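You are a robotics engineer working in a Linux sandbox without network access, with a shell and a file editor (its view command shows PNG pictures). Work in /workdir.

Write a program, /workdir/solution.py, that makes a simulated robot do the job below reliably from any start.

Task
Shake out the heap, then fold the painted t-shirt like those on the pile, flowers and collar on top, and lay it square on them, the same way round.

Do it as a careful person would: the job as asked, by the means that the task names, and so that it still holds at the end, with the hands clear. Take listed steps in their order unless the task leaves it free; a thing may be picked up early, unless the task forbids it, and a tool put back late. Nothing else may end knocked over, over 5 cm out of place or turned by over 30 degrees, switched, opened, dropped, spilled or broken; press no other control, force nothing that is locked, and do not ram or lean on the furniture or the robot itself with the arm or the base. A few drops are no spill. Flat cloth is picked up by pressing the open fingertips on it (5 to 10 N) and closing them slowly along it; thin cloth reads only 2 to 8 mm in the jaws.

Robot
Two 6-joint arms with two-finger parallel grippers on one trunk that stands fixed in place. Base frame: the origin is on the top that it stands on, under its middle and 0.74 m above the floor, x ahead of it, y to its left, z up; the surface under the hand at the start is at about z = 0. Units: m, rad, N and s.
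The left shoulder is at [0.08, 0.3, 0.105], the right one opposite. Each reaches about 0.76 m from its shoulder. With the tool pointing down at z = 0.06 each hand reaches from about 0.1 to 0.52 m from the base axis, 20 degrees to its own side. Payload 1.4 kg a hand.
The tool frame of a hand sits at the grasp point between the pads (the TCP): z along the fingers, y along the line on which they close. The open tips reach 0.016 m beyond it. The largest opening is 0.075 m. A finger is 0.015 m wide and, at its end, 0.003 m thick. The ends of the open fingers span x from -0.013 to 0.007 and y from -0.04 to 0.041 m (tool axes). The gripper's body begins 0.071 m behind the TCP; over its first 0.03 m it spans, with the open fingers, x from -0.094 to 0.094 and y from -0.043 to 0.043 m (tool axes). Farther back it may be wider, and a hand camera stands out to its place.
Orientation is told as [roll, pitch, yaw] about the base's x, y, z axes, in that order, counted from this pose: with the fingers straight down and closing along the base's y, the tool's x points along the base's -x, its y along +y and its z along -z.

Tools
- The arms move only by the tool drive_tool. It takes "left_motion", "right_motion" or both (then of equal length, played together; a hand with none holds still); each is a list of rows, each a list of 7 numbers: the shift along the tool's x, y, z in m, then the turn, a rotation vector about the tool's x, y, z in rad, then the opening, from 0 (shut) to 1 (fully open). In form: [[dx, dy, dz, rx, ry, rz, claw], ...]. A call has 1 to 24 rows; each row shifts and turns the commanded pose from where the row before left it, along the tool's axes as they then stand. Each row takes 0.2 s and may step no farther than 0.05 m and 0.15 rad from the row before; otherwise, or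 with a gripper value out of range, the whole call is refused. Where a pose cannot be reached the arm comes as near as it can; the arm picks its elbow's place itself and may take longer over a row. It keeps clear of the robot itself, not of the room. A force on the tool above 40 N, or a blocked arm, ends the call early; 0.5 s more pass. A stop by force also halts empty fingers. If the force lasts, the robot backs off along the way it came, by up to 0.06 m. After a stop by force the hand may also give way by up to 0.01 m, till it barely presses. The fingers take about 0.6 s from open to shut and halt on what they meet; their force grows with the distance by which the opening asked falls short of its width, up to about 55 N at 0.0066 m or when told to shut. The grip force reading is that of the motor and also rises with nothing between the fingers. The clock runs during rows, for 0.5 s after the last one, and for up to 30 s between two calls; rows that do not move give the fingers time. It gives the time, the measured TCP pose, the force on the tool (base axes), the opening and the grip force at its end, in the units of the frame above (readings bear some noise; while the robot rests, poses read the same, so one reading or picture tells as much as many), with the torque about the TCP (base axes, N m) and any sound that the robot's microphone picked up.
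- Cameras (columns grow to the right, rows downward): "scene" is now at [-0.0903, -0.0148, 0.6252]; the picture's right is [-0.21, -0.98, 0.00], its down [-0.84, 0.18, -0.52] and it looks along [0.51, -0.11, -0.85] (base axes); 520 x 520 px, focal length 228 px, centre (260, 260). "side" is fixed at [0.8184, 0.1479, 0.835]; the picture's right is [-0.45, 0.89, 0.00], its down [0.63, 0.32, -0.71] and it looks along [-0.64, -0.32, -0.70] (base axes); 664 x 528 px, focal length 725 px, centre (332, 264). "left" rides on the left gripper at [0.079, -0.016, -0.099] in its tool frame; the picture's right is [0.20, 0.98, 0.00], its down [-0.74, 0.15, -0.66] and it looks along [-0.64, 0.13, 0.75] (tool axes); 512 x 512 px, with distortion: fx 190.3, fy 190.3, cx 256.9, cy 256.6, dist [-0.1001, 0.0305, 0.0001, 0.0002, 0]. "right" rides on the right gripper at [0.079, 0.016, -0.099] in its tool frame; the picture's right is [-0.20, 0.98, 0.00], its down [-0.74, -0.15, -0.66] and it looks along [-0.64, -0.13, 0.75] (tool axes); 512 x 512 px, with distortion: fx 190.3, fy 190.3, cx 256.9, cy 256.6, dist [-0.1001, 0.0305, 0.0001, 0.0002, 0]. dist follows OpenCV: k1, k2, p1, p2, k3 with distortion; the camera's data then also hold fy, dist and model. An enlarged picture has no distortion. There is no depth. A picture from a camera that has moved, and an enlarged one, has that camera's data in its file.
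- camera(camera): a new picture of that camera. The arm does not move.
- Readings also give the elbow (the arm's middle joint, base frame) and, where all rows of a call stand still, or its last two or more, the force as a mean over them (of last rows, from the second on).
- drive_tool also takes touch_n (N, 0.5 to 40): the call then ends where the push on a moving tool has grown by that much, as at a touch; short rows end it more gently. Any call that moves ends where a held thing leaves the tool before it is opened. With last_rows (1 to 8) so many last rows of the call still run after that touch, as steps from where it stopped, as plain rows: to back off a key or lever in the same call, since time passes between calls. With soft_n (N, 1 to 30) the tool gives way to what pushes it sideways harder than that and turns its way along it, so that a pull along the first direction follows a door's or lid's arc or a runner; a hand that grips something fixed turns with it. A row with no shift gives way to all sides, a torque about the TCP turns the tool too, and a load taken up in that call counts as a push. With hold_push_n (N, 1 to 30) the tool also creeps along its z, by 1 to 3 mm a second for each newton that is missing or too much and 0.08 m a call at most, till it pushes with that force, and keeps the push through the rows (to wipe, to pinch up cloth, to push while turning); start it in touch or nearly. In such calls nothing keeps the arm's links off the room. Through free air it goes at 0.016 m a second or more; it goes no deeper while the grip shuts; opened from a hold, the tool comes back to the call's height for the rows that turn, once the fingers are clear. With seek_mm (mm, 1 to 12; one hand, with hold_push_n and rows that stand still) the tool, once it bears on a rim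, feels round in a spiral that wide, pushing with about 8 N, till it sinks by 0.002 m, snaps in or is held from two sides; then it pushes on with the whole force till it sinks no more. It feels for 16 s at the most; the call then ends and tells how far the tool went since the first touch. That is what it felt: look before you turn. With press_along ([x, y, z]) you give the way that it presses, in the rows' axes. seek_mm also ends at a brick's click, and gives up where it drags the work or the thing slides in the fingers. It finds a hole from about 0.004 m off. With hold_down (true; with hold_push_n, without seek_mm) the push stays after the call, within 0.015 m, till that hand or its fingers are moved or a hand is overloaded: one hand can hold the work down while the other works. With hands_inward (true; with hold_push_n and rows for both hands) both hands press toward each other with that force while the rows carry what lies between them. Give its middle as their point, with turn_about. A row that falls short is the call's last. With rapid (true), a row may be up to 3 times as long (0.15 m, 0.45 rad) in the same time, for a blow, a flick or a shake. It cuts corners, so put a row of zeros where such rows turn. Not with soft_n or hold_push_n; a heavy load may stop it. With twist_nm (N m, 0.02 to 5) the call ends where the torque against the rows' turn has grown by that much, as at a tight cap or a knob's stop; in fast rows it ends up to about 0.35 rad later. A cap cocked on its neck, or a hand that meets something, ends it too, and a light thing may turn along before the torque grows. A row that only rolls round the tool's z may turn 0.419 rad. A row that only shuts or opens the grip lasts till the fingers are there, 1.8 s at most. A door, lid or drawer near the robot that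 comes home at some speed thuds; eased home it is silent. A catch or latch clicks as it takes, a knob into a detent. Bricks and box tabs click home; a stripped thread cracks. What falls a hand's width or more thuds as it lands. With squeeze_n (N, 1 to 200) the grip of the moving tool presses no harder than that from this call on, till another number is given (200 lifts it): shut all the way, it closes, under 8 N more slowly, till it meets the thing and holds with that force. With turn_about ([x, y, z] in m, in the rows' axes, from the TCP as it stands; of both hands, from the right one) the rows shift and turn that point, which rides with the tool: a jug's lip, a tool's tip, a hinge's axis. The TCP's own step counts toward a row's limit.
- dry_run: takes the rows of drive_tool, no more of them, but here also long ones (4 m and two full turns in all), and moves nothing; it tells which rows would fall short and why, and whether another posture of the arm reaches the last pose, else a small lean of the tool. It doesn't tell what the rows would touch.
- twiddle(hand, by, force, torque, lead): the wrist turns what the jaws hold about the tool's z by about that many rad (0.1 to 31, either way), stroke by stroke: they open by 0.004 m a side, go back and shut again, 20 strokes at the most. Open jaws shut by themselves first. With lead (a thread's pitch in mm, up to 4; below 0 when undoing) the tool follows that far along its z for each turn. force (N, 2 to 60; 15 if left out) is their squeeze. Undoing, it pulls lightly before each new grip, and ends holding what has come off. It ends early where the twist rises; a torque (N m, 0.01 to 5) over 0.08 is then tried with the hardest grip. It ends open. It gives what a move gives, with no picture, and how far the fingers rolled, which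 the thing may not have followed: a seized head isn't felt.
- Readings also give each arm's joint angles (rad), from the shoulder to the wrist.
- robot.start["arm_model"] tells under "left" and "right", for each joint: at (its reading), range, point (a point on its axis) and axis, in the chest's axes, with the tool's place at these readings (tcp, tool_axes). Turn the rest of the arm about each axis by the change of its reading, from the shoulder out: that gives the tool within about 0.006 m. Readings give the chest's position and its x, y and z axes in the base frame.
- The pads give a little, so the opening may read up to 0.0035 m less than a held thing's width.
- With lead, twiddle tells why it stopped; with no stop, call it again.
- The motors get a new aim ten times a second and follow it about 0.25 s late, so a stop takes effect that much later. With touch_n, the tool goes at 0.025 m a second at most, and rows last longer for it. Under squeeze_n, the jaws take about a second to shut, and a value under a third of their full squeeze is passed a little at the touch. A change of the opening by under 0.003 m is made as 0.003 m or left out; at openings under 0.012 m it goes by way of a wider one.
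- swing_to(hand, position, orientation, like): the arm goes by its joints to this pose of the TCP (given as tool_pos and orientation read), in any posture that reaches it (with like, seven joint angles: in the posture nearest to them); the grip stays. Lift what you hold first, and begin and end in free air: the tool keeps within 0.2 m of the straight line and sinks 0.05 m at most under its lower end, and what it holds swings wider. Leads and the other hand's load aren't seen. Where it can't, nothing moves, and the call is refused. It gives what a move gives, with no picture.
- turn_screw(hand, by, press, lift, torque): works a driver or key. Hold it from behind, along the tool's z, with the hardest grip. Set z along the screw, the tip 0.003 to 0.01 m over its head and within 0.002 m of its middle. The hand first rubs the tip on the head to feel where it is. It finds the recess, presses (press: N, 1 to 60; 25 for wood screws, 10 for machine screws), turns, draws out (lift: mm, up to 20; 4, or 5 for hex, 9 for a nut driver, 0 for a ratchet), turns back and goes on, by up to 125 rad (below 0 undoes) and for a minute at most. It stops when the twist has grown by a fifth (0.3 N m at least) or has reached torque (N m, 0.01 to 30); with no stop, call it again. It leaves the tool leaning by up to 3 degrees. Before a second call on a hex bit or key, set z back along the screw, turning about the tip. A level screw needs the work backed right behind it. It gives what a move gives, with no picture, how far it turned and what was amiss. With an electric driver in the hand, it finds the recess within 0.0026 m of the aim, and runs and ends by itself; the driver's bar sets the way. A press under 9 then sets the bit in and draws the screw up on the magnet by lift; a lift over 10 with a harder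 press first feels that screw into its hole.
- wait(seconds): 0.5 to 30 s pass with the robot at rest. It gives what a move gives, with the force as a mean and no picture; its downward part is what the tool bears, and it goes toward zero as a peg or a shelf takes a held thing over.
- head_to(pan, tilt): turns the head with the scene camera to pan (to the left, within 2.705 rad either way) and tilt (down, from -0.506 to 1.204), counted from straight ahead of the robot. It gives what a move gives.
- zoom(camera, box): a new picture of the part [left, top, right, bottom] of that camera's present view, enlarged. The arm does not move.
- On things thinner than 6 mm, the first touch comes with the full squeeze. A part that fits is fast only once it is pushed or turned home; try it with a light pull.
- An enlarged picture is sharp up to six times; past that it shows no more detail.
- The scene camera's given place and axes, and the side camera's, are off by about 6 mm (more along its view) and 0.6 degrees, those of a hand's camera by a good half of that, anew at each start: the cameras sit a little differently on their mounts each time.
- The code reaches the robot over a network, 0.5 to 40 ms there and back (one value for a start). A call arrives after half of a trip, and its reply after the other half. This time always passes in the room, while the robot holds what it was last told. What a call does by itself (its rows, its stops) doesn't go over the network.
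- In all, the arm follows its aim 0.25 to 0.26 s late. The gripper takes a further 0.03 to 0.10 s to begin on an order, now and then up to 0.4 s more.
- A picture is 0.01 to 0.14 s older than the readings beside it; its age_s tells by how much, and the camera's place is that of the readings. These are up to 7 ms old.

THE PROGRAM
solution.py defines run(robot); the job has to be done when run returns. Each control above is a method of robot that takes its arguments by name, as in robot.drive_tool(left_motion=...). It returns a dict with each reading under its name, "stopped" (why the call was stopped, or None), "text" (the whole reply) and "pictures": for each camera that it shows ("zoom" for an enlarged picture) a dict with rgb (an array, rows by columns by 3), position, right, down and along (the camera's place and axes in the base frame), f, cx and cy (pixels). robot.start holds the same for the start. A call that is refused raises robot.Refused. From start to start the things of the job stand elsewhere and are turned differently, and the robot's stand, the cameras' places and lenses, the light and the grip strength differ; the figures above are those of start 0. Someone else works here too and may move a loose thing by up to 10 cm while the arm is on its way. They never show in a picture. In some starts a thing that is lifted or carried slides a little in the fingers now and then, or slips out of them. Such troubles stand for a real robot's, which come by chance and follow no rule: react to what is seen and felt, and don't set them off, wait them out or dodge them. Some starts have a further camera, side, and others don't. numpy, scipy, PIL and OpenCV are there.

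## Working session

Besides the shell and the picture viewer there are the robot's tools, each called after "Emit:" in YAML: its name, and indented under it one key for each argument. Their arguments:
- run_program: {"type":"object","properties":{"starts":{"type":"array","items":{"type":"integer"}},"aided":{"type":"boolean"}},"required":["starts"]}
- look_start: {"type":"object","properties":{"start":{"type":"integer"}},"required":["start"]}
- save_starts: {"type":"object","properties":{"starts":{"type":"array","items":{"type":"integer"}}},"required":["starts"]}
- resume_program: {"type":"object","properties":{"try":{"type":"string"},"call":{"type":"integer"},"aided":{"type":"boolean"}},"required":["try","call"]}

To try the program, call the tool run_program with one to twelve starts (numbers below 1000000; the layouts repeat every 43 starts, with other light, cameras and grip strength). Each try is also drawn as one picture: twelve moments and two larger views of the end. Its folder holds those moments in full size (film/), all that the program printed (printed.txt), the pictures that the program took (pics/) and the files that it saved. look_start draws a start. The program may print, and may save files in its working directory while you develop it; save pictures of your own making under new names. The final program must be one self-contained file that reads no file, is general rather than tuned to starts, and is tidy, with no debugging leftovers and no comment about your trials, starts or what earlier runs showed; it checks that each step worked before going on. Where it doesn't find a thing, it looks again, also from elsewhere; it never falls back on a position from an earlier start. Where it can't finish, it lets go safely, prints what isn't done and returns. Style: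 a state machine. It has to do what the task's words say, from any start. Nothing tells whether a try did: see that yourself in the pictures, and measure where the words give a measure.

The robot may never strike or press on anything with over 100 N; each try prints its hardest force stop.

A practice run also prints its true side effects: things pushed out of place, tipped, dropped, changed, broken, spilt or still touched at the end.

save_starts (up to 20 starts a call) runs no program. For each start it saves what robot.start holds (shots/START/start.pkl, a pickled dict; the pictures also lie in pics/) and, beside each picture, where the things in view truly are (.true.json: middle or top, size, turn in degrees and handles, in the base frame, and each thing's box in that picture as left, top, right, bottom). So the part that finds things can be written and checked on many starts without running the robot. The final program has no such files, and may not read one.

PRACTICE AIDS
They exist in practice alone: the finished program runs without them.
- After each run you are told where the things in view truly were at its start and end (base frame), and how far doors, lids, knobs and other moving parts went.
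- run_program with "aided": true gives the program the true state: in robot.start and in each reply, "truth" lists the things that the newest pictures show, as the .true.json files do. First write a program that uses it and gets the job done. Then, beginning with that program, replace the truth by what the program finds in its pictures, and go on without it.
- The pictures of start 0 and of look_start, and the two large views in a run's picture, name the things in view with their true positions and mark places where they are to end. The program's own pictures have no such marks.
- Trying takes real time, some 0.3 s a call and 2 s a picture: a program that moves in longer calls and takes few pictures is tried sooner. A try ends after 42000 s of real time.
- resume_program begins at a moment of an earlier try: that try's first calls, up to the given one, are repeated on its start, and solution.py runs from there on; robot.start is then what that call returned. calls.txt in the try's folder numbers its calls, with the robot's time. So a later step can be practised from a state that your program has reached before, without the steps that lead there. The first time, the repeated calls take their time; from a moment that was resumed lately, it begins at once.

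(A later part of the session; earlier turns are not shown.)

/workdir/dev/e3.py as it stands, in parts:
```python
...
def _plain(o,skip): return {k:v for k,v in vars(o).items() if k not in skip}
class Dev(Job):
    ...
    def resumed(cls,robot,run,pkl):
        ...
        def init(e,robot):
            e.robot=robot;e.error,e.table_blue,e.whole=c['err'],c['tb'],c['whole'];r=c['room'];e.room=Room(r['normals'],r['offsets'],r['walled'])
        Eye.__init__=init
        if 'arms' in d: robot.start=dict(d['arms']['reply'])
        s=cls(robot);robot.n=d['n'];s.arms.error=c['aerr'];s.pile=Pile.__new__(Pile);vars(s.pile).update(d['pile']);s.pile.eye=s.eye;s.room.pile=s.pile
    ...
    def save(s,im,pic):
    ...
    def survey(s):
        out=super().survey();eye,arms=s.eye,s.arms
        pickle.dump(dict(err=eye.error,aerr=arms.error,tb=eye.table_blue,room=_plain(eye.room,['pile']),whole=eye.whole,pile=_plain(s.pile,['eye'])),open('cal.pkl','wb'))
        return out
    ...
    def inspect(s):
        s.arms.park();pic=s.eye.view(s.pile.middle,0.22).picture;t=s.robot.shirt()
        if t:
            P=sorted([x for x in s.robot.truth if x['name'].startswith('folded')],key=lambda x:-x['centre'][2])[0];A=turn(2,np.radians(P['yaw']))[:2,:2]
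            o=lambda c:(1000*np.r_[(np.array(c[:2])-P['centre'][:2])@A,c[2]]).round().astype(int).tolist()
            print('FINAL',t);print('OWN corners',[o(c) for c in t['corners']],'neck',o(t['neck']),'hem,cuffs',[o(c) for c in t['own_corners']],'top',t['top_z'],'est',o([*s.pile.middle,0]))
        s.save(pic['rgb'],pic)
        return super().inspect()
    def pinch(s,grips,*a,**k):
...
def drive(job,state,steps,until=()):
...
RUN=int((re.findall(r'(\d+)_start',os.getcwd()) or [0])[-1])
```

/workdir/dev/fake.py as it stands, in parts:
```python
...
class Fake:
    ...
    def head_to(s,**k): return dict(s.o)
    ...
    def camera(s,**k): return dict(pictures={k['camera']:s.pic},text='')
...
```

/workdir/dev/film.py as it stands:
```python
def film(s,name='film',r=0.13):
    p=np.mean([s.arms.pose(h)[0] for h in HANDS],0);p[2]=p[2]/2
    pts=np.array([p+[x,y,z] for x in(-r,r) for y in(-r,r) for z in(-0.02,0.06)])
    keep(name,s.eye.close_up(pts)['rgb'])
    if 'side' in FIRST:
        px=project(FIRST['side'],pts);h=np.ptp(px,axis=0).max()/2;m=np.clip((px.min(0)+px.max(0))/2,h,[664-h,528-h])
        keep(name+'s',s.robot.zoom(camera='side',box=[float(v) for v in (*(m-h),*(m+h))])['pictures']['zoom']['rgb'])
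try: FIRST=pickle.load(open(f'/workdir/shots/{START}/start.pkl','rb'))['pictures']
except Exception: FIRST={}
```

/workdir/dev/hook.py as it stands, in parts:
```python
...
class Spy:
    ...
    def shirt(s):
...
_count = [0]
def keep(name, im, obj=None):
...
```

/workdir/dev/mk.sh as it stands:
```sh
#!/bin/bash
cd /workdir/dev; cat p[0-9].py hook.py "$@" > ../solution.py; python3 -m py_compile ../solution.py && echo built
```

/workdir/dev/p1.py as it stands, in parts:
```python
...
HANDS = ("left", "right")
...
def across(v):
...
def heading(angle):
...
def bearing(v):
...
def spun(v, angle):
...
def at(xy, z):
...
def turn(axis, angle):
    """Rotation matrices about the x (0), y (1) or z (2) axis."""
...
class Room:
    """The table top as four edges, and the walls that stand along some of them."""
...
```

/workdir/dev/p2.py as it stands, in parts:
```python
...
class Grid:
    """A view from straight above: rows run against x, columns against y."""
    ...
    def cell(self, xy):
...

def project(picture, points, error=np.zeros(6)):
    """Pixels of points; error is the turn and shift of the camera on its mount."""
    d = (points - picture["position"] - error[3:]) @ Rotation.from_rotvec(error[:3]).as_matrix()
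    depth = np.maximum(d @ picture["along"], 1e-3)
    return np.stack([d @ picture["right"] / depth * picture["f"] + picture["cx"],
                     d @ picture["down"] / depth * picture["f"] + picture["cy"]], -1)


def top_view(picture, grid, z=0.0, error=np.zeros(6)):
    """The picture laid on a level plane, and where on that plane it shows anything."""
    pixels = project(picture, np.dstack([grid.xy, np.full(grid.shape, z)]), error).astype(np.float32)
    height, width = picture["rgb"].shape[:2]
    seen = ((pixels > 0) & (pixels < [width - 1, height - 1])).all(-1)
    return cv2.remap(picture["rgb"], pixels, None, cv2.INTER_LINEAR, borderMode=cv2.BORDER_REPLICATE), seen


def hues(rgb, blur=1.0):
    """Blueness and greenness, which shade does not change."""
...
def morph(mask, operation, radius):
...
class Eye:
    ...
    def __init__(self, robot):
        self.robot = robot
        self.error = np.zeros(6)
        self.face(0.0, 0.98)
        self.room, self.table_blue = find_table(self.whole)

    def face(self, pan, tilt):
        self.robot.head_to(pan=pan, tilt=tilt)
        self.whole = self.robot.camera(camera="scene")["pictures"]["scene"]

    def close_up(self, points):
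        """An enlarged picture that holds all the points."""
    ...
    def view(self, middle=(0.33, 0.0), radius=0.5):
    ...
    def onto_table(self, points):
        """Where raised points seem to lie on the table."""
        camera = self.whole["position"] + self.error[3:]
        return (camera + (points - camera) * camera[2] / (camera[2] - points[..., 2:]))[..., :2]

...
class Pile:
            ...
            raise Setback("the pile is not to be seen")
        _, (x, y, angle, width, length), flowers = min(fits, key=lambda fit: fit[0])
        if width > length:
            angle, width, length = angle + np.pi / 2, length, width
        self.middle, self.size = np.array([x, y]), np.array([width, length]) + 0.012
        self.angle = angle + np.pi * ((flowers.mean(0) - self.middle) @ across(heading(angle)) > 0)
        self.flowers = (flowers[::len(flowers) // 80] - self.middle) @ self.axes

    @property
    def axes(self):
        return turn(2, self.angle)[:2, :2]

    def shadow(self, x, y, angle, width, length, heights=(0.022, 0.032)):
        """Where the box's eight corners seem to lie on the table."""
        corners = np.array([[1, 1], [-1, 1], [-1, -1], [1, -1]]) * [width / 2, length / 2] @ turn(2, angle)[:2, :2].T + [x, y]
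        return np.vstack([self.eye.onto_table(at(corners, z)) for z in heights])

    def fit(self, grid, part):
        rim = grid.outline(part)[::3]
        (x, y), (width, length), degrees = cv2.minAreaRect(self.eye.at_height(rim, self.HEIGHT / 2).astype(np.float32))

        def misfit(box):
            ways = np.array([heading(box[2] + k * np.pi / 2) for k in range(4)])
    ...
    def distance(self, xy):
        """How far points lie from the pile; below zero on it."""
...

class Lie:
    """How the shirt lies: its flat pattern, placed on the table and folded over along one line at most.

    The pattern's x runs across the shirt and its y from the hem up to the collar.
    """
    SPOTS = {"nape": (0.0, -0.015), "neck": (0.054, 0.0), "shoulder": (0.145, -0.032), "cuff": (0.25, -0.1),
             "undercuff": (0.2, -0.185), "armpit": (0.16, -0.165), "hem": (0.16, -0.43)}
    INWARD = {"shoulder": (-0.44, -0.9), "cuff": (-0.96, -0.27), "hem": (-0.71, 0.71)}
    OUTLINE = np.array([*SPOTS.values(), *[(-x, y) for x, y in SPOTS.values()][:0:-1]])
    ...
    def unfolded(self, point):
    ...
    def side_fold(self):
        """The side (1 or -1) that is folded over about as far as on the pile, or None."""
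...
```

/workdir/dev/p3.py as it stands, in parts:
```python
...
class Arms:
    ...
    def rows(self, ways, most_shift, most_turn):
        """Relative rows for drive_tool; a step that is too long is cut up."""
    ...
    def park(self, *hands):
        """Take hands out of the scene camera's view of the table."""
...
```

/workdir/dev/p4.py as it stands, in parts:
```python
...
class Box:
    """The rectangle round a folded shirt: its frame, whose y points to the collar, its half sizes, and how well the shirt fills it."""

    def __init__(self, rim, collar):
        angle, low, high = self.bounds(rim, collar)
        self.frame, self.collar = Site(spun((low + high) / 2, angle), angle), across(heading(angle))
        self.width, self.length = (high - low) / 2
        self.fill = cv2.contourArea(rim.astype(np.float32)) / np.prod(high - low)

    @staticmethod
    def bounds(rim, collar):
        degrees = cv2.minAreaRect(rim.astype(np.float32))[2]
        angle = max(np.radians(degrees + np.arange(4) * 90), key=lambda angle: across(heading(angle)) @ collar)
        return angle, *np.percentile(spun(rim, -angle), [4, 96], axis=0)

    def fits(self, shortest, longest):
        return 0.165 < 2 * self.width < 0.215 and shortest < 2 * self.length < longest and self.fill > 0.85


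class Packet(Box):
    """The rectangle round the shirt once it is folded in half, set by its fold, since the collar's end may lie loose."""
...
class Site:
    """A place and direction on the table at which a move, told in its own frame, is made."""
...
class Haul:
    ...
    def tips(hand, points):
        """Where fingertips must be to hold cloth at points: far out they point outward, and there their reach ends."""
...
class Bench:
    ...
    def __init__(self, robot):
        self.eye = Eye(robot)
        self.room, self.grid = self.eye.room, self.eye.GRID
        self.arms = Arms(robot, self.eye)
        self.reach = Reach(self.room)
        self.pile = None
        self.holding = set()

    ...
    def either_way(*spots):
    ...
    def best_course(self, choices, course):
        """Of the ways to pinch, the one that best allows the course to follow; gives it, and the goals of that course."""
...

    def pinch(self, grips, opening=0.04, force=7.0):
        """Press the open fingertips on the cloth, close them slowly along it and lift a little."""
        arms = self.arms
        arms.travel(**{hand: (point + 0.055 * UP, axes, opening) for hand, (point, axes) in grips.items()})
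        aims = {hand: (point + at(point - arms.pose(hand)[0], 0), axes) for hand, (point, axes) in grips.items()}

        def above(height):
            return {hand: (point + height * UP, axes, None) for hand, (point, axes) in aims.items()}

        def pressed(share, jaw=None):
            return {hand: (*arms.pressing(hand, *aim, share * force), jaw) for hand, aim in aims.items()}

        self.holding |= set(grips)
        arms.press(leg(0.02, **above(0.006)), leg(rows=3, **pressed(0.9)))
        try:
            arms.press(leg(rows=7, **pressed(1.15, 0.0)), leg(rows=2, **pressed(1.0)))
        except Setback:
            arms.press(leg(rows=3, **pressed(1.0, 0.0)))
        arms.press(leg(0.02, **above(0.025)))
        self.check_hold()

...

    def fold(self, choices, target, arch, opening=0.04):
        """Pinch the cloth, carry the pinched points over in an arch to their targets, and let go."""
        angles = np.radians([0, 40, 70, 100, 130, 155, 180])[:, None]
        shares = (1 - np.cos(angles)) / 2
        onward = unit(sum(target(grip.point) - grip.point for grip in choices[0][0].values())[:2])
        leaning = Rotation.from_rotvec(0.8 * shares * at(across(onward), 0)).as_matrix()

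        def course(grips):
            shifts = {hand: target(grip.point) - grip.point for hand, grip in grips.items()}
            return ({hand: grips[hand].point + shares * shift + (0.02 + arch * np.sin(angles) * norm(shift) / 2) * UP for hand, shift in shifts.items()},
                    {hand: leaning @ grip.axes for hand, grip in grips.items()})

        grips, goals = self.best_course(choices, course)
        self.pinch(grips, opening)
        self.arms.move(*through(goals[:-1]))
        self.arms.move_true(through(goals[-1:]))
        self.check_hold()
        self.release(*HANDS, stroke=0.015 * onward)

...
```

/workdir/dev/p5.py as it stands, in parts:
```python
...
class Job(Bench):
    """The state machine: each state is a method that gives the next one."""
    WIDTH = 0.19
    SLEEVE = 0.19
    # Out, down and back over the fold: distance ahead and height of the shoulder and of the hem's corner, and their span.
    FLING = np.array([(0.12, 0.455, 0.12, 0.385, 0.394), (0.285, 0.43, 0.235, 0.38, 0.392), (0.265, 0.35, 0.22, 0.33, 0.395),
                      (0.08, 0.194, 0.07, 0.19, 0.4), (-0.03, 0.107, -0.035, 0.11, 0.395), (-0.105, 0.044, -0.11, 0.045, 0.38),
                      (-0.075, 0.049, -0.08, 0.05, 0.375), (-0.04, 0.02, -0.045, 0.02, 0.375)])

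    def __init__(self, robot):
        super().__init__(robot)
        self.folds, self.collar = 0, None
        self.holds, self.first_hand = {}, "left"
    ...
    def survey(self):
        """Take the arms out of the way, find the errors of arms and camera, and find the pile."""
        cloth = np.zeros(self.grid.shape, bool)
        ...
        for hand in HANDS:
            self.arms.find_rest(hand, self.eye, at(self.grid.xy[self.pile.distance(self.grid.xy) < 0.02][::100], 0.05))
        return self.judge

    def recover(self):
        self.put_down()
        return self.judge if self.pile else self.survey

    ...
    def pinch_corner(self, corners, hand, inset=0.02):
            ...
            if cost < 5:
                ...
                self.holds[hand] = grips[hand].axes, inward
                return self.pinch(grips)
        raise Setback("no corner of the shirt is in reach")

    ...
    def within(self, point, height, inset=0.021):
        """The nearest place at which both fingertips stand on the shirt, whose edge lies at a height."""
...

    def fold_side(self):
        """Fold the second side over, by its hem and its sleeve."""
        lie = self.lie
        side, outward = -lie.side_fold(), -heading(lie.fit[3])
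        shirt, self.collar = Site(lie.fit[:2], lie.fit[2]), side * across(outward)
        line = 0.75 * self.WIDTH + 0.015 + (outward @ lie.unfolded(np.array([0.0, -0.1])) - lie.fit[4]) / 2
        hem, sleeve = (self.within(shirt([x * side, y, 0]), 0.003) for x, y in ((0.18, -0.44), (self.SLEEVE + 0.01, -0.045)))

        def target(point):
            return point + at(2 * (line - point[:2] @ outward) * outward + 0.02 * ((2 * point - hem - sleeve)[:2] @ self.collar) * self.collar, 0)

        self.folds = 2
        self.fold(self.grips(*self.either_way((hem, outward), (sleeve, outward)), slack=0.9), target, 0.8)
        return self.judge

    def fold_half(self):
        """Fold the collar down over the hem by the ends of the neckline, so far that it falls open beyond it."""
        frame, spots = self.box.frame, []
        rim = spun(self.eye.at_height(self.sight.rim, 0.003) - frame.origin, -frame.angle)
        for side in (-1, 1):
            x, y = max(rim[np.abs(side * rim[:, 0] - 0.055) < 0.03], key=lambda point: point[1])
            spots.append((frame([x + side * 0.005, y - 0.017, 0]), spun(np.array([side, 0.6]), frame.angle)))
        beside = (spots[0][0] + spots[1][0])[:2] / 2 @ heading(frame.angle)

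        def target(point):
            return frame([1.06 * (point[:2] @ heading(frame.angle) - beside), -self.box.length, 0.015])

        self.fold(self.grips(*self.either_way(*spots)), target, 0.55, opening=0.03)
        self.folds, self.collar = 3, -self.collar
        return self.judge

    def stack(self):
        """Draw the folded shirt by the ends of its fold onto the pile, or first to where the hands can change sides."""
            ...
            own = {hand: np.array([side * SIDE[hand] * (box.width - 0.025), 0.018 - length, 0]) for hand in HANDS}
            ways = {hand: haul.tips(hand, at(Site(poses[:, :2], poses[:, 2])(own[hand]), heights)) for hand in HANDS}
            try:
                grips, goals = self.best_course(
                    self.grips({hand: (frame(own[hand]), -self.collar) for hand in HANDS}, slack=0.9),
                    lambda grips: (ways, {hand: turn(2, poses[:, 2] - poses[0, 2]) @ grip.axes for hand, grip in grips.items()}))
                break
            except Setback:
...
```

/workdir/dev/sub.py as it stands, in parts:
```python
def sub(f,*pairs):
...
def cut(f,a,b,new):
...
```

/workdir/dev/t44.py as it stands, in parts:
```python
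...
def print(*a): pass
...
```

Emit:
resume_program:
  try: "071_start8"
  call: 133
  aided: true

```text
start 8: the program ran to its end; ended at 215 s after 21 calls; force stops 0; side effects: none; picture: runs/077_start8/film.png
truly, at the start (base frame, m): painted t-shirt middle [0.215, 0.107, 0.027], its own corners (two of the hem, then the upper outer ends) [[0.225, 0.104, 0.001], [0.183, 0.145, 0.001], [0.155, 0.174, 0.002], [0.279, 0.041, 0.001]], the middle of its top edge [0.197, 0.213, 0.003], 24% lying open; folded blue t-shirt middle [0.56, 0.184, 0.031], turned -155.0 degrees; folded blue t-shirt middle [0.568, 0.182, 0.01], turned -158.0 degrees
truly, at the end (base frame, m): painted t-shirt middle [0.55, 0.192, 0.053], its own corners (two of the hem, then the upper outer ends) [[0.68, 0.174, 0.035], [0.532, 0.117, 0.045], [0.548, 0.126, 0.047], [0.62, 0.167, 0.056]], the middle of its top edge [0.616, 0.087, 0.043], 34% lying open; folded blue t-shirt middle [0.56, 0.184, 0.031], turned -155.0 degrees; folded blue t-shirt middle [0.568, 0.182, 0.01], turned -158.0 degrees
```

```bash
cd /workdir/dev && cat > t47.py <<'E'
import sys,pickle,time
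exec(open('p1.py').read()+open('p2.py').read())
def load(r): return pickle.load(open(f'../runs/{r}/stereo.pkl','rb'))
def axes(p): return np.array([p['right'],p['down'],p['along']]).T
def run(a,b,I=(5,1,2)):
    c=pickle.load(open(f'../runs/{a}/cal.pkl','rb'));A0=axes(c['whole']);e=c['err']
    (P0,T0),(P1,T1)=load(a),load(b);P0=[P0[i] for i in I];P1=[P1[i] for i in I]
    d=c['pile'];mid,ang=d['middle'],np.array(d['angle'])
    T=sorted([x for x in T1 if x['name'].startswith('folded')],key=lambda x:-x['centre'][2])[0]
    G=Grid((-0.18,0.18),(-0.18,0.18),0.00125);cells=at(mid+spun(G.xy,ang),0.042)
    def err(p): M=axes(p)@A0.T;return np.r_[M@e[:3],M@e[3:]]
    cam=P0[0]['position']+err(P0[0])[3:]
    def pts(z): return cam+(cells-cam)*((z-cam[2])/(0.042-cam[2]))
    def flat(p,z,extra=np.zeros(3),im=None):
        px=project(p,pts(z),err(p)+np.r_[extra,0,0,0]).astype('f4')
        return cv2.remap(p['rgb'] if im is None else im,px,None,cv2.INTER_LINEAR,borderMode=cv2.BORDER_REPLICATE)
    def fine(p):
        g=np.log(p['rgb'].astype('f4').sum(2)+24);return cv2.GaussianBlur(g,(0,0),0.8)
    top=(np.abs(G.xy)<[0.075,0.095]).all(-1)
    X=[np.zeros(3)]
    for r in P0[1:]:
        x=np.zeros(3);gl,gr=fine(P0[0]),fine(r)
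        for s in (8,4,2):
            B=lambda g:cv2.GaussianBlur(g,(0,0),s)-cv2.GaussianBlur(g,(0,0),4*s)
            ref=B(flat(P0[0],0.042,im=gl))[top]
            x=least_squares(lambda x:B(flat(r,0.042,(x-1)*0.01,gr))[top]-ref,x+1,diff_step=0.03,max_nfev=8).x-1
        X.append(x*0.01)
    print('extra',np.degrees(X[1:]).round(2).tolist())
    ims=[]
    for P in (P0,P1):
        g=[fine(p) for p in P];zs=np.arange(0,0.11,0.0025);S=[];t=time.time()
        W=lambda g,s:cv2.GaussianBlur(g,(0,0),s)
        def nz(u): u=u-W(u,3);return u/np.sqrt(W(u*u,2)+1e-5)
        for z in zs:
            u=[nz(flat(p,z,x,im)) for p,x,im in zip(P,X,g)]
            S.append(W(u[0]*u[1]+u[0]*u[2]+u[1]*u[2],3)/3)
        S=np.array(S);H=cv2.medianBlur(zs[S.argmax(0)].astype('f4'),5);C=S.max(0)
        rgb=flat(P[0],0.042);blue,green=hues(rgb,0.7);blue-=c['tb']
        m=ndimage.binary_fill_holes(blue>0.47)
        Q=pts(H[...,None].astype(float));own=spun(Q[...,:2]-mid,-ang)
        o=np.zeros(G.shape+(3,),'u1');h=o.copy();col=cv2.applyColorMap((H/0.11*255).clip(0,255).astype('u1'),cv2.COLORMAP_TURBO)
        k=np.round(G.cell(own[m])).astype(int).clip(0,G.shape[0]-1);order=np.argsort(H[m]);k=k[order]
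        o[k[:,0],k[:,1]]=rgb[m][order][:,::-1];h[k[:,0],k[:,1]]=col[m][order]
        for im in (o,h):
            Q=lambda c:np.round(G.cell(spun(np.array(c)[...,:2]-mid,-ang))[...,::-1]).astype('i4')
            box=np.array(T['centre'][:2])+spun(np.array([[1,1],[1,-1],[-1,-1],[-1,1]])*[.0945,.1145],np.radians(np.array(T['yaw'])))
            cv2.polylines(im,[Q(box)],True,(255,255,255),1)
            if P is P1:
                s=next(x for x in T1 if x['name'].startswith('painted'))
                for q in s['corners']+[s['neck']]: cv2.circle(im,Q(q).tolist(),3,(0,0,255),-1)
        ims+=[h] if P is P0 else [rgb[...,::-1],col*m[...,None],o,h]
    return np.hstack(ims)
cv2.imwrite('m.png',cv2.resize(np.vstack([run(a,b) for a,b in zip(sys.argv[1::2],sys.argv[2::2])]),None,fx=1.25,fy=1.25))
E
python3 t47.py 072_start13 073_start13 074_start17 075_start17 076_start8 077_start8
```

```text
extra [[0.05, -0.7, -0.4], [-0.88, -0.57, -0.48]]
extra [[0.2, 0.04, 0.22], [-0.05, -0.04, 0.25]]
extra [[-0.29, 0.0, 0.07], [-0.39, -0.02, 0.06]]
```

View /workdir/dev/m.png

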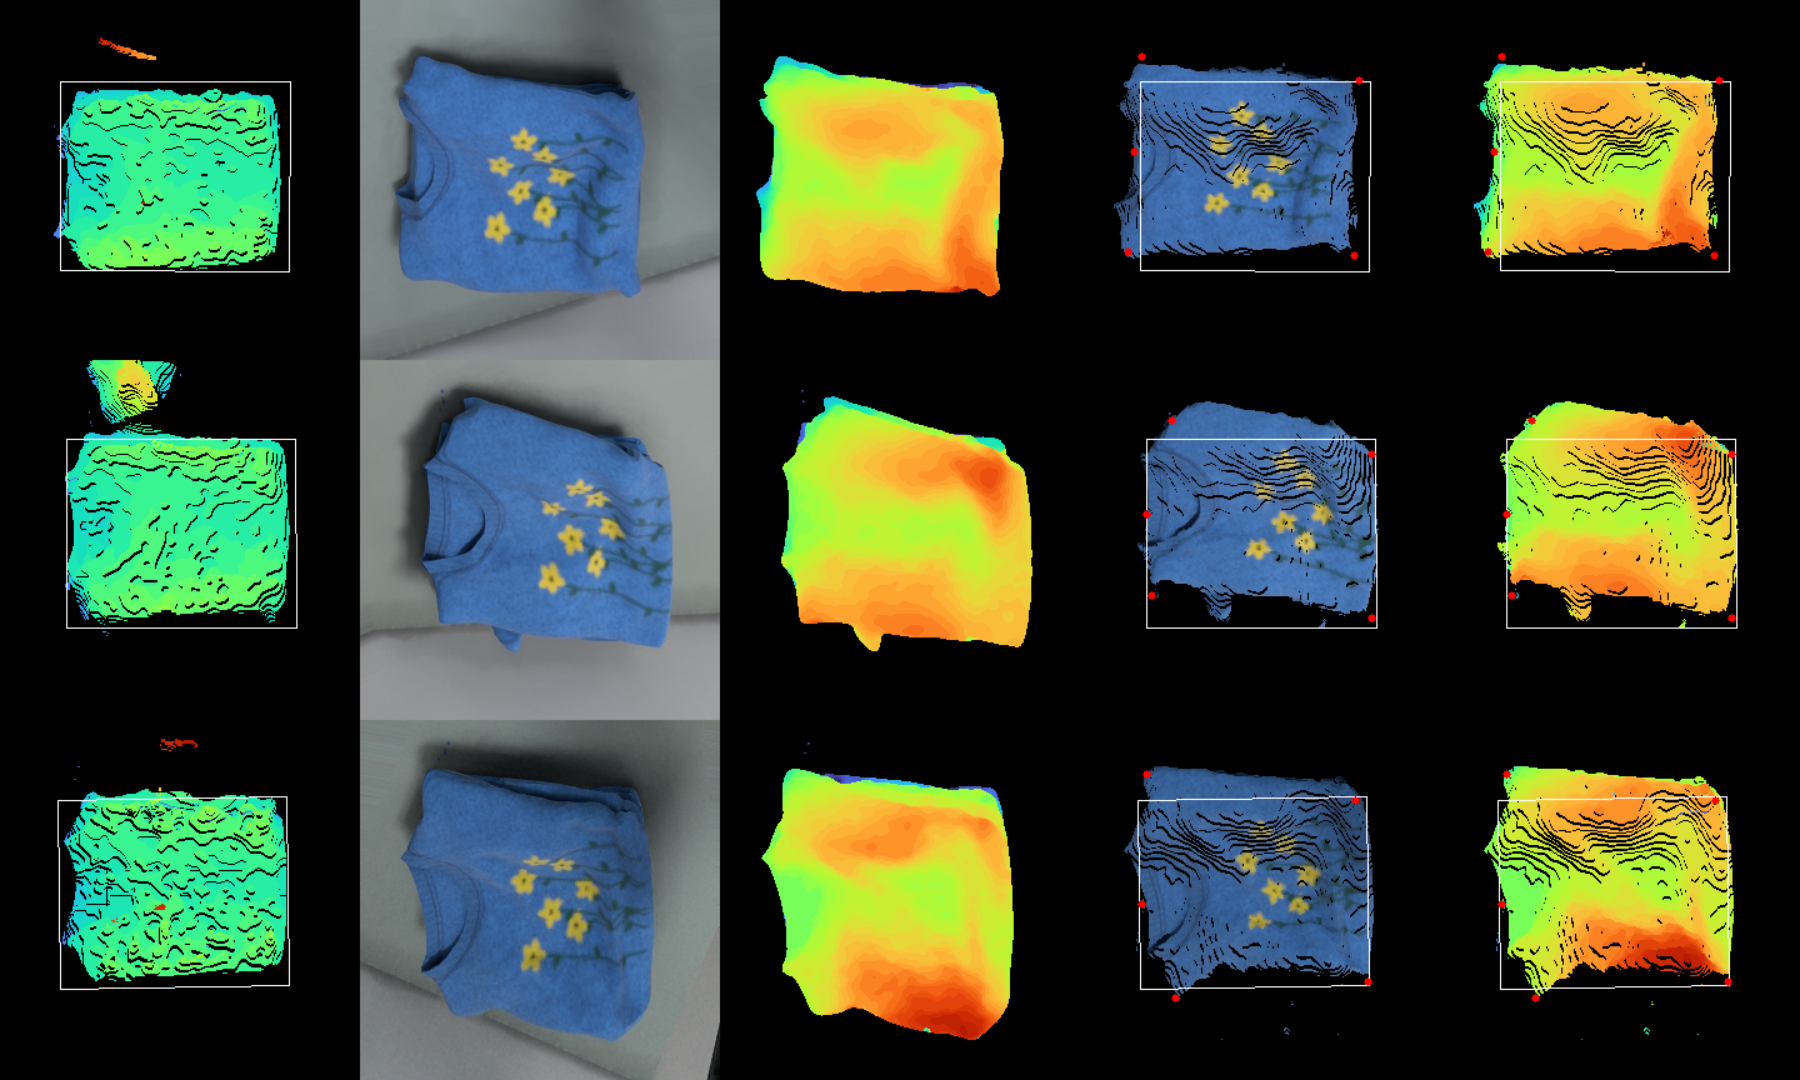

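```bash
cd /workdir/dev && python3 - <<'E'
import pickle
c=pickle.load(open('../runs/072_start13/cal.pkl','rb'));k=pickle.load(open('../runs/069_start13/k003_inspect.pkl','rb'))
print(c['whole']['along'],k['pic']['along'],k['pic']['cx'],type(k['pic']['along']))
from sub import *
cut('p2.py','def project(','def top_view','''def camera_axes(picture):
    return np.array([picture["right"], picture["down"], picture["along"]]).T


def project(picture, points, error=np.zeros(6)):
    """Pixels of points; error is the turn and shift of the camera on its mount, in its own axes."""
    rays = ((points - picture["position"]) @ camera_axes(picture) - error[3:]) @ Rotation.from_rotvec(error[:3]).as_matrix()
    return rays[..., :2] / rays[..., 2:].clip(1e-3) * picture["f"] + [picture["cx"], picture["cy"]]


''')
sub('p2.py','''        self.face(0.0, 0.98)
''','''        self.face()
''','''    def face(self, pan, tilt):
        self.robot.head_to(pan=pan, tilt=tilt)
''','''    @property
    def place(self):
        return self.whole["position"] + camera_axes(self.whole) @ self.error[3:]

    def face(self, pan=0.0, tilt=0.98):
        self.robot.head_to(pan=float(pan), tilt=tilt)
''','''        camera = self.whole["position"] + self.error[3:]
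        return (camera + (points - camera) * camera[2] / (camera[2] - points[..., 2:]))[..., :2]''',
'''        return (self.place + (points - self.place) * self.place[2] / (self.place[2] - points[..., 2:]))[..., :2]''',
'''        camera = self.whole["position"] + self.error[3:]
        return camera[:2] + (xy - camera[:2]) * (1 - z / camera[2])''',
'''        return self.place[:2] + (xy - self.place[:2]) * (1 - z / self.place[2])''',
'''class Lie:''','''class Gauge:
    """Measures cloth on the pile by matching pictures from three places of the head; the bare pile sets their errors."""
    GRID = Grid((-0.18, 0.18), (-0.18, 0.18), 0.00125)

    def __init__(self, eye, pile):
        self.eye, self.pile = eye, pile
        self.pan = bearing(pile.middle - [-0.16, 0.0])
        pictures, cells, _ = self.pictures()
        top = (np.abs(self.GRID.xy) < [0.075, 0.095]).all(-1)
        self.errors = [eye.error]
        for picture in pictures[1:]:
            def misfit(turns, blur):
                error = eye.error + np.r_[0.01 * (turns - 1), 0, 0, 0]
                return self.texture(self.light(picture, cells, error) - self.light(pictures[0], cells, eye.error), blur)[top]

            turns = np.ones(3)
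            for blur in (8, 4, 2):
                turns = least_squares(misfit, turns, diff_step=0.03, max_nfev=8, args=(blur,)).x
            self.errors.append(eye.error + np.r_[0.01 * (turns - 1), 0, 0, 0])

    def pictures(self):
        """The three pictures, the grid's cells on top of the pile, and where the first picture is taken from."""
        pile, pictures, places = self.pile, [], []
        for pan, tilt in ((0.0, 0.25), (-0.8, 0.9), (0.8, 0.9)):
            self.eye.face(self.pan + pan, tilt)
            pictures.append(self.eye.close_up(at(pile.middle + 0.19 * heading(np.arange(8) * np.pi / 4), pile.HEIGHT)))
            places.append(self.eye.place)
        self.eye.face()
        return pictures, at(pile.middle + self.GRID.xy @ pile.axes.T, pile.HEIGHT), places[0]

    @staticmethod
    def colours(picture, points, error):
        return cv2.remap(picture["rgb"], project(picture, points, error).astype(np.float32), None, cv2.INTER_LINEAR, borderMode=cv2.BORDER_REPLICATE)

    def light(self, *view):
        return np.log(self.colours(*view).sum(2, dtype=np.float32) + 24)

    @staticmethod
    def texture(light, blur):
        return cv2.GaussianBlur(light, (0, 0), blur) - cv2.GaussianBlur(light, (0, 0), 4 * blur)

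    def measure(self):
        """Points of the cloth that lies on the pile or sticks out from it, in the pile's frame, and which of them are yellow."""
        pictures, cells, place = self.pictures()

        def raised(z):
            return place + (cells - place) * (place[2] - z) / (place[2] - self.pile.HEIGHT)

        heights, matches = np.arange(0, 0.125, 0.0025), []
        for z in heights:
            textures = [self.texture(self.light(picture, raised(z), error), 0.8) for picture, error in zip(pictures, self.errors)]
            a, b, c = (each / np.sqrt(cv2.GaussianBlur(each ** 2, (0, 0), 2) + 1e-5) for each in textures)
            matches.append(cv2.GaussianBlur(a * b + b * c + c * a, (0, 0), 3))
        points = raised(ndimage.median_filter(heights[np.argmax(matches, 0)], 5)[..., None])
        blue, green = hues(self.colours(pictures[0], cells, self.errors[0]), 0.7)
        blue -= self.eye.table_blue
        cloth = ndimage.binary_fill_holes(morph(blue > 0.47, cv2.MORPH_OPEN, 1))
        cloth &= (points[..., 2] > self.pile.HEIGHT + 0.005) | (self.pile.distance(points) > 0.012)
        return at((points[cloth, :2] - self.pile.middle) @ self.pile.axes, points[cloth, 2]), ((blue < -0.25) & (green > 0.08))[cloth]


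class Lie:''')
cut('p4.py','''    @staticmethod
    def bounds(rim, collar):
        degrees''','    def fits(','''    @staticmethod
    def bounds(rim, collar):
        angle = bearing(collar) - np.pi / 2
        for _ in range(3):
            x, y = spun(rim, -angle).T
            levels = np.linspace(*np.percentile(y, [25, 80]), 12)
            middles = [(near.min() + near.max()) / 2 for near in (x[np.abs(y - level) < 0.006] for level in levels)]
            angle -= np.arctan(np.polyfit(levels, middles, 1)[0])
        return angle, *np.percentile(spun(rim, -angle), [4, 96], axis=0)

''')
sub('p4.py','''    def fold(self, choices, target, arch, opening=0.04):
        """Pinch the cloth, carry the pinched points over in an arch to their targets, and let go."""''',
'''    @staticmethod
    def anchor(grip, way):
        """The point by which a grip holds the cloth that lies a certain way from it, once the fingers have gathered the rest."""
        return grip.point + at(way * (0.02 * abs(grip.axes[:2, 1] @ way) + 0.007 * abs(across(grip.axes[:2, 1]) @ way)), 0)

    def fold(self, choices, target, arch):
        """Pinch the cloth, carry the held points over in an arch to their targets, and let go."""''',
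'shifts = {hand: target(grip.point) - grip.point for hand, grip in grips.items()}','shifts = {hand: target(self.anchor(grip, onward)) - grip.point for hand, grip in grips.items()}',
'''        self.pinch(grips, opening)
''','''        self.pinch(grips)
''','def pinch(self, grips, opening=0.04, force=7.0):','def pinch(self, grips, force=7.0):','axes, opening) for hand, (point, axes) in grips.items()})','axes, 0.04) for hand, (point, axes) in grips.items()})',
'        self.pile = None\n        self.holding','        self.pile = self.gauge = None\n        self.holding')
cut('p5.py','    def fold_side(','    def stack(','''    def fold_side(self):
        """Fold the second side over by its hem and its sleeve, a little farther at the hem, which is to lie hidden."""
        lie = self.lie
        side, outward = -lie.side_fold(), -heading(lie.fit[3])
        shirt, self.collar = Site(lie.fit[:2], lie.fit[2]), side * across(outward)
        line = 0.75 * self.WIDTH + (outward @ lie.unfolded(np.array([0.0, -0.1])) - lie.fit[4]) / 2
        hem, sleeve = (self.within(shirt([x * side, y, 0]), 0.003) for x, y in ((0.18, -0.44), self.SLEEVE))

        def target(point):
            along = (point - (hem + sleeve) / 2)[:2] @ self.collar
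            return point + at(2 * (line - 0.004 + 0.04 * along - point[:2] @ outward) * outward + 0.04 * along * self.collar, 0)

        self.folds = 2
        self.fold(self.grips(*self.either_way((hem, outward), (sleeve, outward)), slack=0.9), target, 0.8)
        return self.judge

    def fold_half(self):
        """Fold the collar down over the hem by the shoulders, with the flaps that lie on them."""
        box, frame = self.box, self.box.frame
        spots = [(frame([side * (box.width - 0.028), box.length - 0.034, 0]), self.collar) for side in (-1, 1)]
        line = box.length + 0.021 - self.pile.size[1]

        def target(point):
            x, y = spun(point[:2] - frame.origin, -frame.angle)
            return frame([1.06 * x, 2 * line - y, 0.015])

        self.fold(self.grips(*self.either_way(*spots), slack=0.9), target, 0.7)
        self.folds, self.collar = 3, -self.collar
        return self.judge

''')
sub('p5.py','    SLEEVE = 0.19\n','    SLEEVE = (0.25, -0.07)\n',
'''            ways = {hand: haul.tips(hand, at(Site(poses[:, :2], poses[:, 2])(own[hand]), heights)) for hand in HANDS}
            try:
                grips, goals = self.best_course(
                    self.grips({hand: (frame(own[hand]), -self.collar) for hand in HANDS}, slack=0.9),
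                    lambda grips: (ways, {hand: turn(2, poses[:, 2] - poses[0, 2]) @ grip.axes for hand, grip in grips.items()}))
''','''
            def course(grips):
                ways = {}
                for hand, grip in grips.items():
                    held = at(spun(self.anchor(grip, self.collar)[:2] - frame.origin, -frame.angle), 0) * [1.04, 1, 1] - [0, 0.02, 0]
                    ways[hand] = np.vstack([at(grip.point, heights[0]), haul.tips(hand, at(Site(poses[1:, :2], poses[1:, 2])(held), heights[1:]))])
                return ways, {hand: turn(2, poses[:, 2] - poses[0, 2]) @ grip.axes for hand, grip in grips.items()}

            try:
                grips, goals = self.best_course(self.grips({hand: (frame(own[hand]), -self.collar) for hand in HANDS}, slack=0.9), course)
''','''0.02][::100], 0.05))
        return self.judge''','''0.02][::100], 0.05))
        self.arms.park()
        self.gauge = Gauge(self.eye, self.pile)
        return self.judge''','return self.judge if self.pile else self.survey','return self.judge if self.gauge else self.survey')
sub('e3.py','''e.room=Room(r['normals'],r['offsets'],r['walled'])
''','''e.room=Room(r['normals'],r['offsets'],r['walled'])
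            if not c.get('v2'): e.error=(e.error.reshape(2,3)@camera_axes(e.whole)).ravel()
''','''        return s
    def look''','''        if 'gauge' in c: s.gauge=Gauge.__new__(Gauge);vars(s.gauge).update(c['gauge'],eye=s.eye,pile=s.pile)
        return s
    def regauge(s):
        if not s.gauge:
            s.gauge=Gauge(s.eye,s.pile);c=pickle.load(open('cal.pkl','rb'));c['gauge']=_plain(s.gauge,['eye','pile']);pickle.dump(c,open('cal.pkl','wb'))
    def relief(s,pts,yellow):
        G=Grid((-0.16,0.16),(-0.16,0.16),0.002);o=np.argsort(pts[:,2]);k=np.round(G.cell(pts[o])).astype(int).clip(0,G.shape[0]-1)
        h=np.zeros(G.shape);h[k[:,0],k[:,1]]=pts[o,2];h=np.where(h>0,h,cv2.dilate(h,np.ones((3,3))))
        im=cv2.applyColorMap(((h-0.02)/0.09*255).clip(0,255).astype('u1'),cv2.COLORMAP_TURBO)[...,::-1]*(h>0)[...,None]
        y=k[yellow[o]];im[y[:,0],y[:,1]]=255;im=cv2.resize(im,None,fx=3,fy=3,interpolation=0)
        Q=lambda c:np.round(3*G.cell((np.array(c)[...,:2]-s.pile.middle)@s.pile.axes)[...,::-1]+1).astype('i4');t=s.robot.shirt()
        if t:
            T=sorted([x for x in s.robot.truth if x['name'].startswith('folded')],key=lambda x:-x['centre'][2])[0]
            cv2.polylines(im,[Q(np.array(T['centre'][:2])+spun(np.array([[1,1],[1,-1],[-1,-1],[-1,1]])*[.0945,.1145],np.radians(np.array(T['yaw']))))],True,(255,255,255),1)
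            for q in t['corners']+[t['neck']]: cv2.circle(im,Q(q).tolist(),4,(255,0,255),-1)
            for q in t['own_corners']: cv2.circle(im,Q(q).tolist(),4,(0,0,0),1)
        keep('relief',im);pickle.dump((pts,yellow,s.robot.truth,_plain(s.pile,['eye'])),open(f'k{_count[0]:03d}_relief.pkl','wb'))
    def look''',"pile=_plain(s.pile,['eye'])),open('cal.pkl','wb'))","pile=_plain(s.pile,['eye']),v2=True,gauge=_plain(s.gauge,['eye','pile'])),open('cal.pkl','wb'))",
'''        s.save(pic['rgb'],pic)
''','''        s.save(pic['rgb'],pic);s.relief(*s.gauge.measure())
''')
E
cat > r.py <<'E'
V={78:('060_start8','k006_judge'),79:('060_start13','k008_judge'),80:('060_start17','k014_judge'),81:('060_start1','k018_judge'),82:('060_start5','k015_judge')}[RUN]
class X(Dev):
    def judge(s):
        o=super().judge()
        if s.folds>1: keep('top',s.eye.view(s.sight.middle,0.24 if s.folds<3 else 0.17).picture['rgb'])
        return o if o!=s.shake_out else None
def run(robot):
    job=X.resumed(Spy(robot),*V[:2]);job.regauge()
    drive(job,job.judge,9)
E
./mk.sh e3.py film.py r.py; cat t39.py; python3 t39.py 060_start8/k006_judge 064_start13/k003_judge 067_start17/k006_judge 2>&1 | grep -vE "^\s+\[|KEEP" | cut -c1-200 | tail -40
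```

```text
[ 5.581e-01 -3.000e-04 -8.298e-01] [ 5.581e-01 -3.000e-04 -8.298e-01] 667.2 <class 'numpy.ndarray'>
built
"""dry-run states from kept looks: t39.py name..."""
from st import *
import traceback
Arms.play=S._play
for n in sys.argv[1:]:
    j=state(n);print('=====',n);f=j.judge
    try:
        for i in range(3):
            j.state=f.__name__;print('STATE',j.state);f=f()
            if i==0: print('misfit',round(j.lie.misfit*1000,1))
            if f.__name__=='judge': break
    except Setback as e: print('SETBACK',e)
Traceback (most recent call last):
  File "/workdir/dev/t39.py", line 2, in <module>
    from st import *
  File "/workdir/dev/st.py", line 5, in <module>
    import solution as S
  File "/workdir/solution.py", line 1921, in <module>
    V={78:('060_start8','k006_judge'),79:('060_start13','k008_judge'),80:('060_start17','k014_judge'),81:('060_start1','k018_judge'),82:('060_start5','k015_judge')}[RUN]
      ~~~~~~~~~~~~~~~~~~~~~~~~~~~~~~~~~~~~~~~~~~~~~~~~~~~~~~~~~~~~~~~~~~~~~~~~~~~~~~~~~~~~~~~~~~~~~~~~~~~~~~~~~~~~~~~~~~~~~~~~~~~~~~~~~~~~~~~~~~~~~~~~~~~~~~~~~~~~~~^^^^^
KeyError: 0
```

```bash
cd /workdir/dev && sed -i 's/}\[RUN\]$/}.get(RUN)/' r.py && ./mk.sh e3.py film.py r.py; python3 t39.py 060_start8/k006_judge 064_start13/k003_judge 067_start17/k006_judge 2>&1 | grep -vE "^\s+\[|KEEP" | cut -c1-200 | tail -40
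```

```text
built
LOOK judge 2.3 area 0.11 pile [0.564 0.193] 204
misfit 2.3
STATE fold_side
  course 1.2 0.3 0.0 [[0.0, -0.0, 1.1], [0.3, 0.2, 0.6]]
  course 2.2 0.3 0.0 [[0.0, -0.0, 1.1], [0.4, -0.2, -0.6]]
  course 2.7 1.2 0.0 [[-0.0, -0.4, -1.7], [0.3, 0.2, 0.6]]
  course 3.7 1.3 0.0 [[-0.0, -0.4, -1.7], [0.4, -0.2, -0.6]]
PINCH {'left': (array([0.4  , 0.202]), array([ 0.  , -0.  ,  1.13])), 'right': (array([ 0.542, -0.074]), array([0.35, 0.24, 0.58]))}
===== 064_start13/k003_judge
STATE judge
LOOK judge 5.2 area 0.08 pile [0.379 0.374] 209
BOX [0.248 0.004] -15.0 [0.188 0.421 0.964]
misfit 5.2
STATE fold_half
  course 3.0 1.5 0.0 [[0.0, -0.1, 1.8], [0.4, 0.1, 0.2]]
  course 3.1 1.5 0.0 [[-0.1, 0.1, -1.0], [0.4, -0.4, -0.7]]
  course 3.6 1.6 0.0 [[0.0, -0.1, 1.8], [0.4, -0.4, -0.8]]
  course 3.9 2.3 0.0 [[0.1, -0.1, -1.0], [0.5, -0.0, -0.1]]
  course 4.8 3.0 0.0 [[0.0, -0.0, 0.9], [0.4, -0.5, -0.9]]
PINCH {'left': (array([0.231, 0.192]), array([ 0.02, -0.1 ,  1.8 ])), 'right': (array([0.358, 0.157]), array([0.41, 0.09, 0.2 ]))}
===== 067_start17/k006_judge
STATE judge
LOOK judge  area 0.039 pile [ 0.495 -0.308] 132
BOX [ 0.292 -0.182] -166.0 [0.19  0.214 0.92 ]
misfit 8.4
STATE stack
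  route 1 True [ 0.22  -0.15   1.309] 6.2
  course 1.8 17.1 0.0 [[0.0, -0.0, -1.8], [-0.1, -0.3, 1.3]]
  course 1.9 15.3 0.0 [[0.2, 0.2, 0.8], [-0.0, -0.1, 1.3]]
PINCH {'left': (array([ 0.203, -0.112]), array([0.22, 0.22, 0.77])), 'right': (array([ 0.34 , -0.079]), array([-0.03, -0.1 ,  1.3 ]))}
  faults [0.048, 0.009] {'left': array([ 0.2 , -0.11,  0.06]), 'right': array([ 0.34, -0.08,  0.06])}
STATE inspect
Traceback (most recent call last):
  File "/workdir/dev/t39.py", line 9, in <module>
    j.state=f.__name__;print('STATE',j.state);f=f()
                                                ~^^
  File "/workdir/solution.py", line 1875, in inspect
    s.save(pic['rgb'],pic);s.relief(*s.gauge.measure())
                                     ^^^^^^^^^^^^^^^
AttributeError: 'NoneType' object has no attribute 'measure'
```

Emit:
resume_program:
  try: "060_start8"
  call: 95
  aided: true

```text
start 8: the program ran to its end; ended at 217 s after 54 calls; force stops 0; side effects: none; picture: runs/078_start8/film.png
truly, at the start (base frame, m): painted t-shirt middle [0.215, 0.107, 0.027], its own corners (two of the hem, then the upper outer ends) [[0.225, 0.104, 0.001], [0.183, 0.145, 0.001], [0.155, 0.174, 0.002], [0.279, 0.041, 0.001]], the middle of its top edge [0.197, 0.213, 0.003], 24% lying open; folded blue t-shirt middle [0.56, 0.184, 0.031], turned -155.0 degrees; folded blue t-shirt middle [0.568, 0.182, 0.01], turned -158.0 degrees
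truly, at the end (base frame, m): painted t-shirt middle [0.54, 0.211, 0.057], its own corners (two of the hem, then the upper outer ends) [[0.637, 0.126, 0.065], [0.573, 0.098, 0.05], [0.539, 0.175, 0.051], [0.55, 0.222, 0.047]], the middle of its top edge [0.598, 0.147, 0.062], 27% lying open; folded blue t-shirt middle [0.56, 0.184, 0.031], turned -155.0 degrees; folded blue t-shirt middle [0.568, 0.182, 0.01], turned -158.0 degrees
```

Emit:
resume_program:
  try: "060_start13"
  call: 112
  aided: true

```text
start 13: the program ran to its end; ended at 276 s after 55 calls; force stops 0; side effects: none; picture: runs/079_start13/film.png
truly, at the start (base frame, m): painted t-shirt middle [0.14, 0.08, 0.028], its own corners (two of the hem, then the upper outer ends) [[0.201, 0.058, 0.002], [0.179, 0.147, 0.002], [0.15, 0.176, 0.001], [0.178, -0.005, 0.001]], the middle of its top edge [0.042, 0.108, 0.002], 20% lying open; folded blue t-shirt middle [0.378, 0.366, 0.031], turned -151.0 degrees; folded blue t-shirt middle [0.386, 0.364, 0.01], turned -153.0 degrees
truly, at the end (base frame, m): painted t-shirt middle [0.372, 0.364, 0.055], its own corners (two of the hem, then the upper outer ends) [[0.416, 0.322, 0.05], [0.393, 0.305, 0.053], [0.37, 0.304, 0.063], [0.435, 0.329, 0.052]], the middle of its top edge [0.44, 0.266, 0.033], 30% lying open; folded blue t-shirt middle [0.378, 0.368, 0.031], turned -151.0 degrees; folded blue t-shirt middle [0.386, 0.365, 0.01], turned -153.0 degrees
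```

Emit:
resume_program:
  try: "060_start17"
  call: 165
  aided: true

```text
start 17: the program ran to its end; ended at 344 s after 55 calls; force stops 0; side effects: none; picture: runs/080_start17/film.png
truly, at the start (base frame, m): painted t-shirt middle [0.187, -0.034, 0.028], its own corners (two of the hem, then the upper outer ends) [[0.171, -0.098, 0.002], [0.257, -0.067, 0.002], [0.283, -0.036, 0.001], [0.106, -0.08, 0.001]], the middle of its top edge [0.206, 0.066, 0.002], 20% lying open; folded blue t-shirt middle [0.49, -0.306, 0.031], turned 134.0 degrees; folded blue t-shirt middle [0.49, -0.314, 0.01], turned 131.0 degrees
truly, at the end (base frame, m): painted t-shirt middle [0.497, -0.281, 0.055], its own corners (two of the hem, then the upper outer ends) [[0.466, -0.38, 0.051], [0.416, -0.357, 0.051], [0.456, -0.267, 0.059], [0.448, -0.294, 0.052]], the middle of its top edge [0.426, -0.341, 0.051], 28% lying open; folded blue t-shirt middle [0.487, -0.304, 0.031], turned 132.0 degrees; folded blue t-shirt middle [0.491, -0.315, 0.01], turned 131.0 degrees
```

Emit:
resume_program:
  try: "060_start1"
  call: 192
  aided: true

```text
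start 1: the program ran to its end; ended at 423 s after 55 calls; force stops 0; side effects: none; picture: runs/081_start1/film.png
truly, at the start (base frame, m): painted t-shirt middle [0.253, -0.017, 0.028], its own corners (two of the hem, then the upper outer ends) [[0.199, 0.02, 0.002], [0.199, -0.072, 0.002], [0.219, -0.107, 0.001], [0.238, 0.075, 0.001]], the middle of its top edge [0.341, -0.069, 0.002], 20% lying open; folded blue t-shirt middle [0.513, -0.234, 0.031], turned 154.0 degrees; folded blue t-shirt middle [0.516, -0.242, 0.01], turned 151.0 degrees
truly, at the end (base frame, m): painted t-shirt middle [0.523, -0.176, 0.063], its own corners (two of the hem, then the upper outer ends) [[0.448, -0.251, 0.051], [0.393, -0.216, 0.046], [0.434, -0.18, 0.058], [0.59, -0.162, 0.103]], the middle of its top edge [0.528, -0.182, 0.078], 21% lying open; folded blue t-shirt middle [0.513, -0.234, 0.031], turned 154.0 degrees; folded blue t-shirt middle [0.516, -0.242, 0.01], turned 151.0 degrees
```

Emit:
resume_program:
  try: "060_start5"
  call: 165
  aided: true

```text
start 5: the program ran to its end; ended at 343 s after 32 calls; force stops 0; side effects: none; picture: runs/082_start5/film.png
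truly, at the start (base frame, m): painted t-shirt middle [0.209, 0.102, 0.027], its own corners (two of the hem, then the upper outer ends) [[0.217, 0.096, 0.001], [0.196, 0.15, 0.001], [0.183, 0.188, 0.002], [0.24, 0.016, 0.001]], the middle of its top edge [0.237, 0.206, 0.003], 24% lying open; folded blue t-shirt middle [0.59, 0.162, 0.031], turned -172.0 degrees; folded blue t-shirt middle [0.597, 0.157, 0.01], turned -174.0 degrees
truly, at the end (base frame, m): painted t-shirt middle [0.176, 0.146, 0.021], its own corners (two of the hem, then the upper outer ends) [[0.144, 0.197, 0.011], [0.17, 0.209, 0.013], [0.205, 0.214, 0.023], [0.136, 0.184, 0.038]], the middle of its top edge [0.197, 0.122, 0.029], 20% lying open; folded blue t-shirt middle [0.59, 0.162, 0.031], turned -172.0 degrees; folded blue t-shirt middle [0.597, 0.157, 0.01], turned -174.0 degrees
```

```bash
cd /workdir/dev && cat > rows.py <<'E'
"""rows.py size pattern run...: one row of kept pictures per run"""
import sys,glob,re,cv2,numpy as np
S=int(sys.argv[1]);rows=[]
for r in sys.argv[3:]:
  for d in sorted(glob.glob(f'/workdir/runs/{r}*/')):
    ims=[]
    for f in sorted(glob.glob(d+'k*.jpg')):
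        if re.search(sys.argv[2],f.split('/')[-1]):
            im=cv2.imread(f);k=S/max(im.shape[:2]);im=cv2.resize(im,None,fx=k,fy=k,interpolation=cv2.INTER_AREA);o=np.zeros((S,S,3),'u1');o[:im.shape[0],:im.shape[1]]=im[:S,:S]
            cv2.putText(o,d.split('/')[-2].replace('_start','/s')+' '+f.split('/')[-1][1:4],(3,14),0,0.5,(0,0,255),1);ims.append(o)
    if ims: rows.append(np.hstack(ims))
W=max(r.shape[1] for r in rows);cv2.imwrite('/workdir/dev/m.png',np.vstack([np.pad(r,((0,0),(0,W-r.shape[1]),(0,0))) for r in rows]))
E
for r in 078 079 080 081 082; do echo $r; grep -hE "BOX|SETBACK|Trace|Error|OWN|route" ../runs/${r}_*/log.txt | cut -c1-260; done; python3 rows.py 340 'top|inspect|relief' 078 079 080 081 082
```

```text
078
BOX [ 0.316 -0.018] 39.0 [0.189 0.423 0.89 ]
BOX [ 0.39  -0.101] -141.0 [0.191 0.213 0.874]
  route -1 True [ 0.395 -0.115 -3.142] 2.7
  route 1 True [ 0.395 -0.115 -3.142] 3.4
  route -1 True [ 0.43  -0.115  2.88 ] 3.4
OWN corners [[-64, -133, 61], [100, -104, 58], [81, 90, 44], [-62, 90, 50]] neck [-19, 50, 62] hem,cuffs [[-45, 85, 65], [25, 83, 50], [23, -1, 51], [-7, -39, 47]] top 0.087 est [-8, -7, 0]
079
BOX [0.241 0.005] -16.0 [0.177 0.422 0.954]
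BOX [ 0.212 -0.116] -192.0 [0.179 0.192 0.947]
  route -1 True [ 0.325  0.025 -3.142] 1.9
OWN corners [[96, -87, 62], [107, 110, 54], [-96, 113, 47], [-77, -102, 68]] neck [-5, 119, 33] hem,cuffs [[-11, 59, 50], [17, 62, 53], [38, 52, 63], [-31, 62, 52]] top 0.079 est [-4, -4, 0]
080
BOX [ 0.255 -0.045] 14.0 [0.188 0.425 0.947]
BOX [ 0.278 -0.151] -171.0 [0.189 0.204 0.939]
  route 1 True [ 0.255 -0.15   1.047] 6.0
OWN corners [[-78, -117, 49], [108, -98, 47], [67, 103, 50], [-104, 65, 46]] neck [13, 70, 51] hem,cuffs [[-42, 66, 51], [8, 88, 51], [48, -2, 59], [34, 22, 52]] top 0.09 est [-8, -3, 0]
081
BOX [0.259 0.006] -150.0 [0.176 0.427 0.96 ]
BOX [0.209 0.101] 30.0 [0.174 0.205 0.995]
  route 1 True [ 0.22  -0.36   1.571] 3.5
  route 1 True [ 0.255 -0.43   1.833] 4.3
OWN corners [[-76, -132, 68], [75, -127, 59], [115, 49, 14], [-21, 72, 53]] neck [9, -53, 78] hem,cuffs [[51, 44, 51], [116, 36, 46], [95, -14, 58], [-38, -98, 103]] top 0.129 est [-2, -6, 0]
082
BOX [0.257 0.023] -153.0 [0.166 0.424 0.971]
BOX [0.198 0.145] 15.0 [0.183 0.161 0.946]
```

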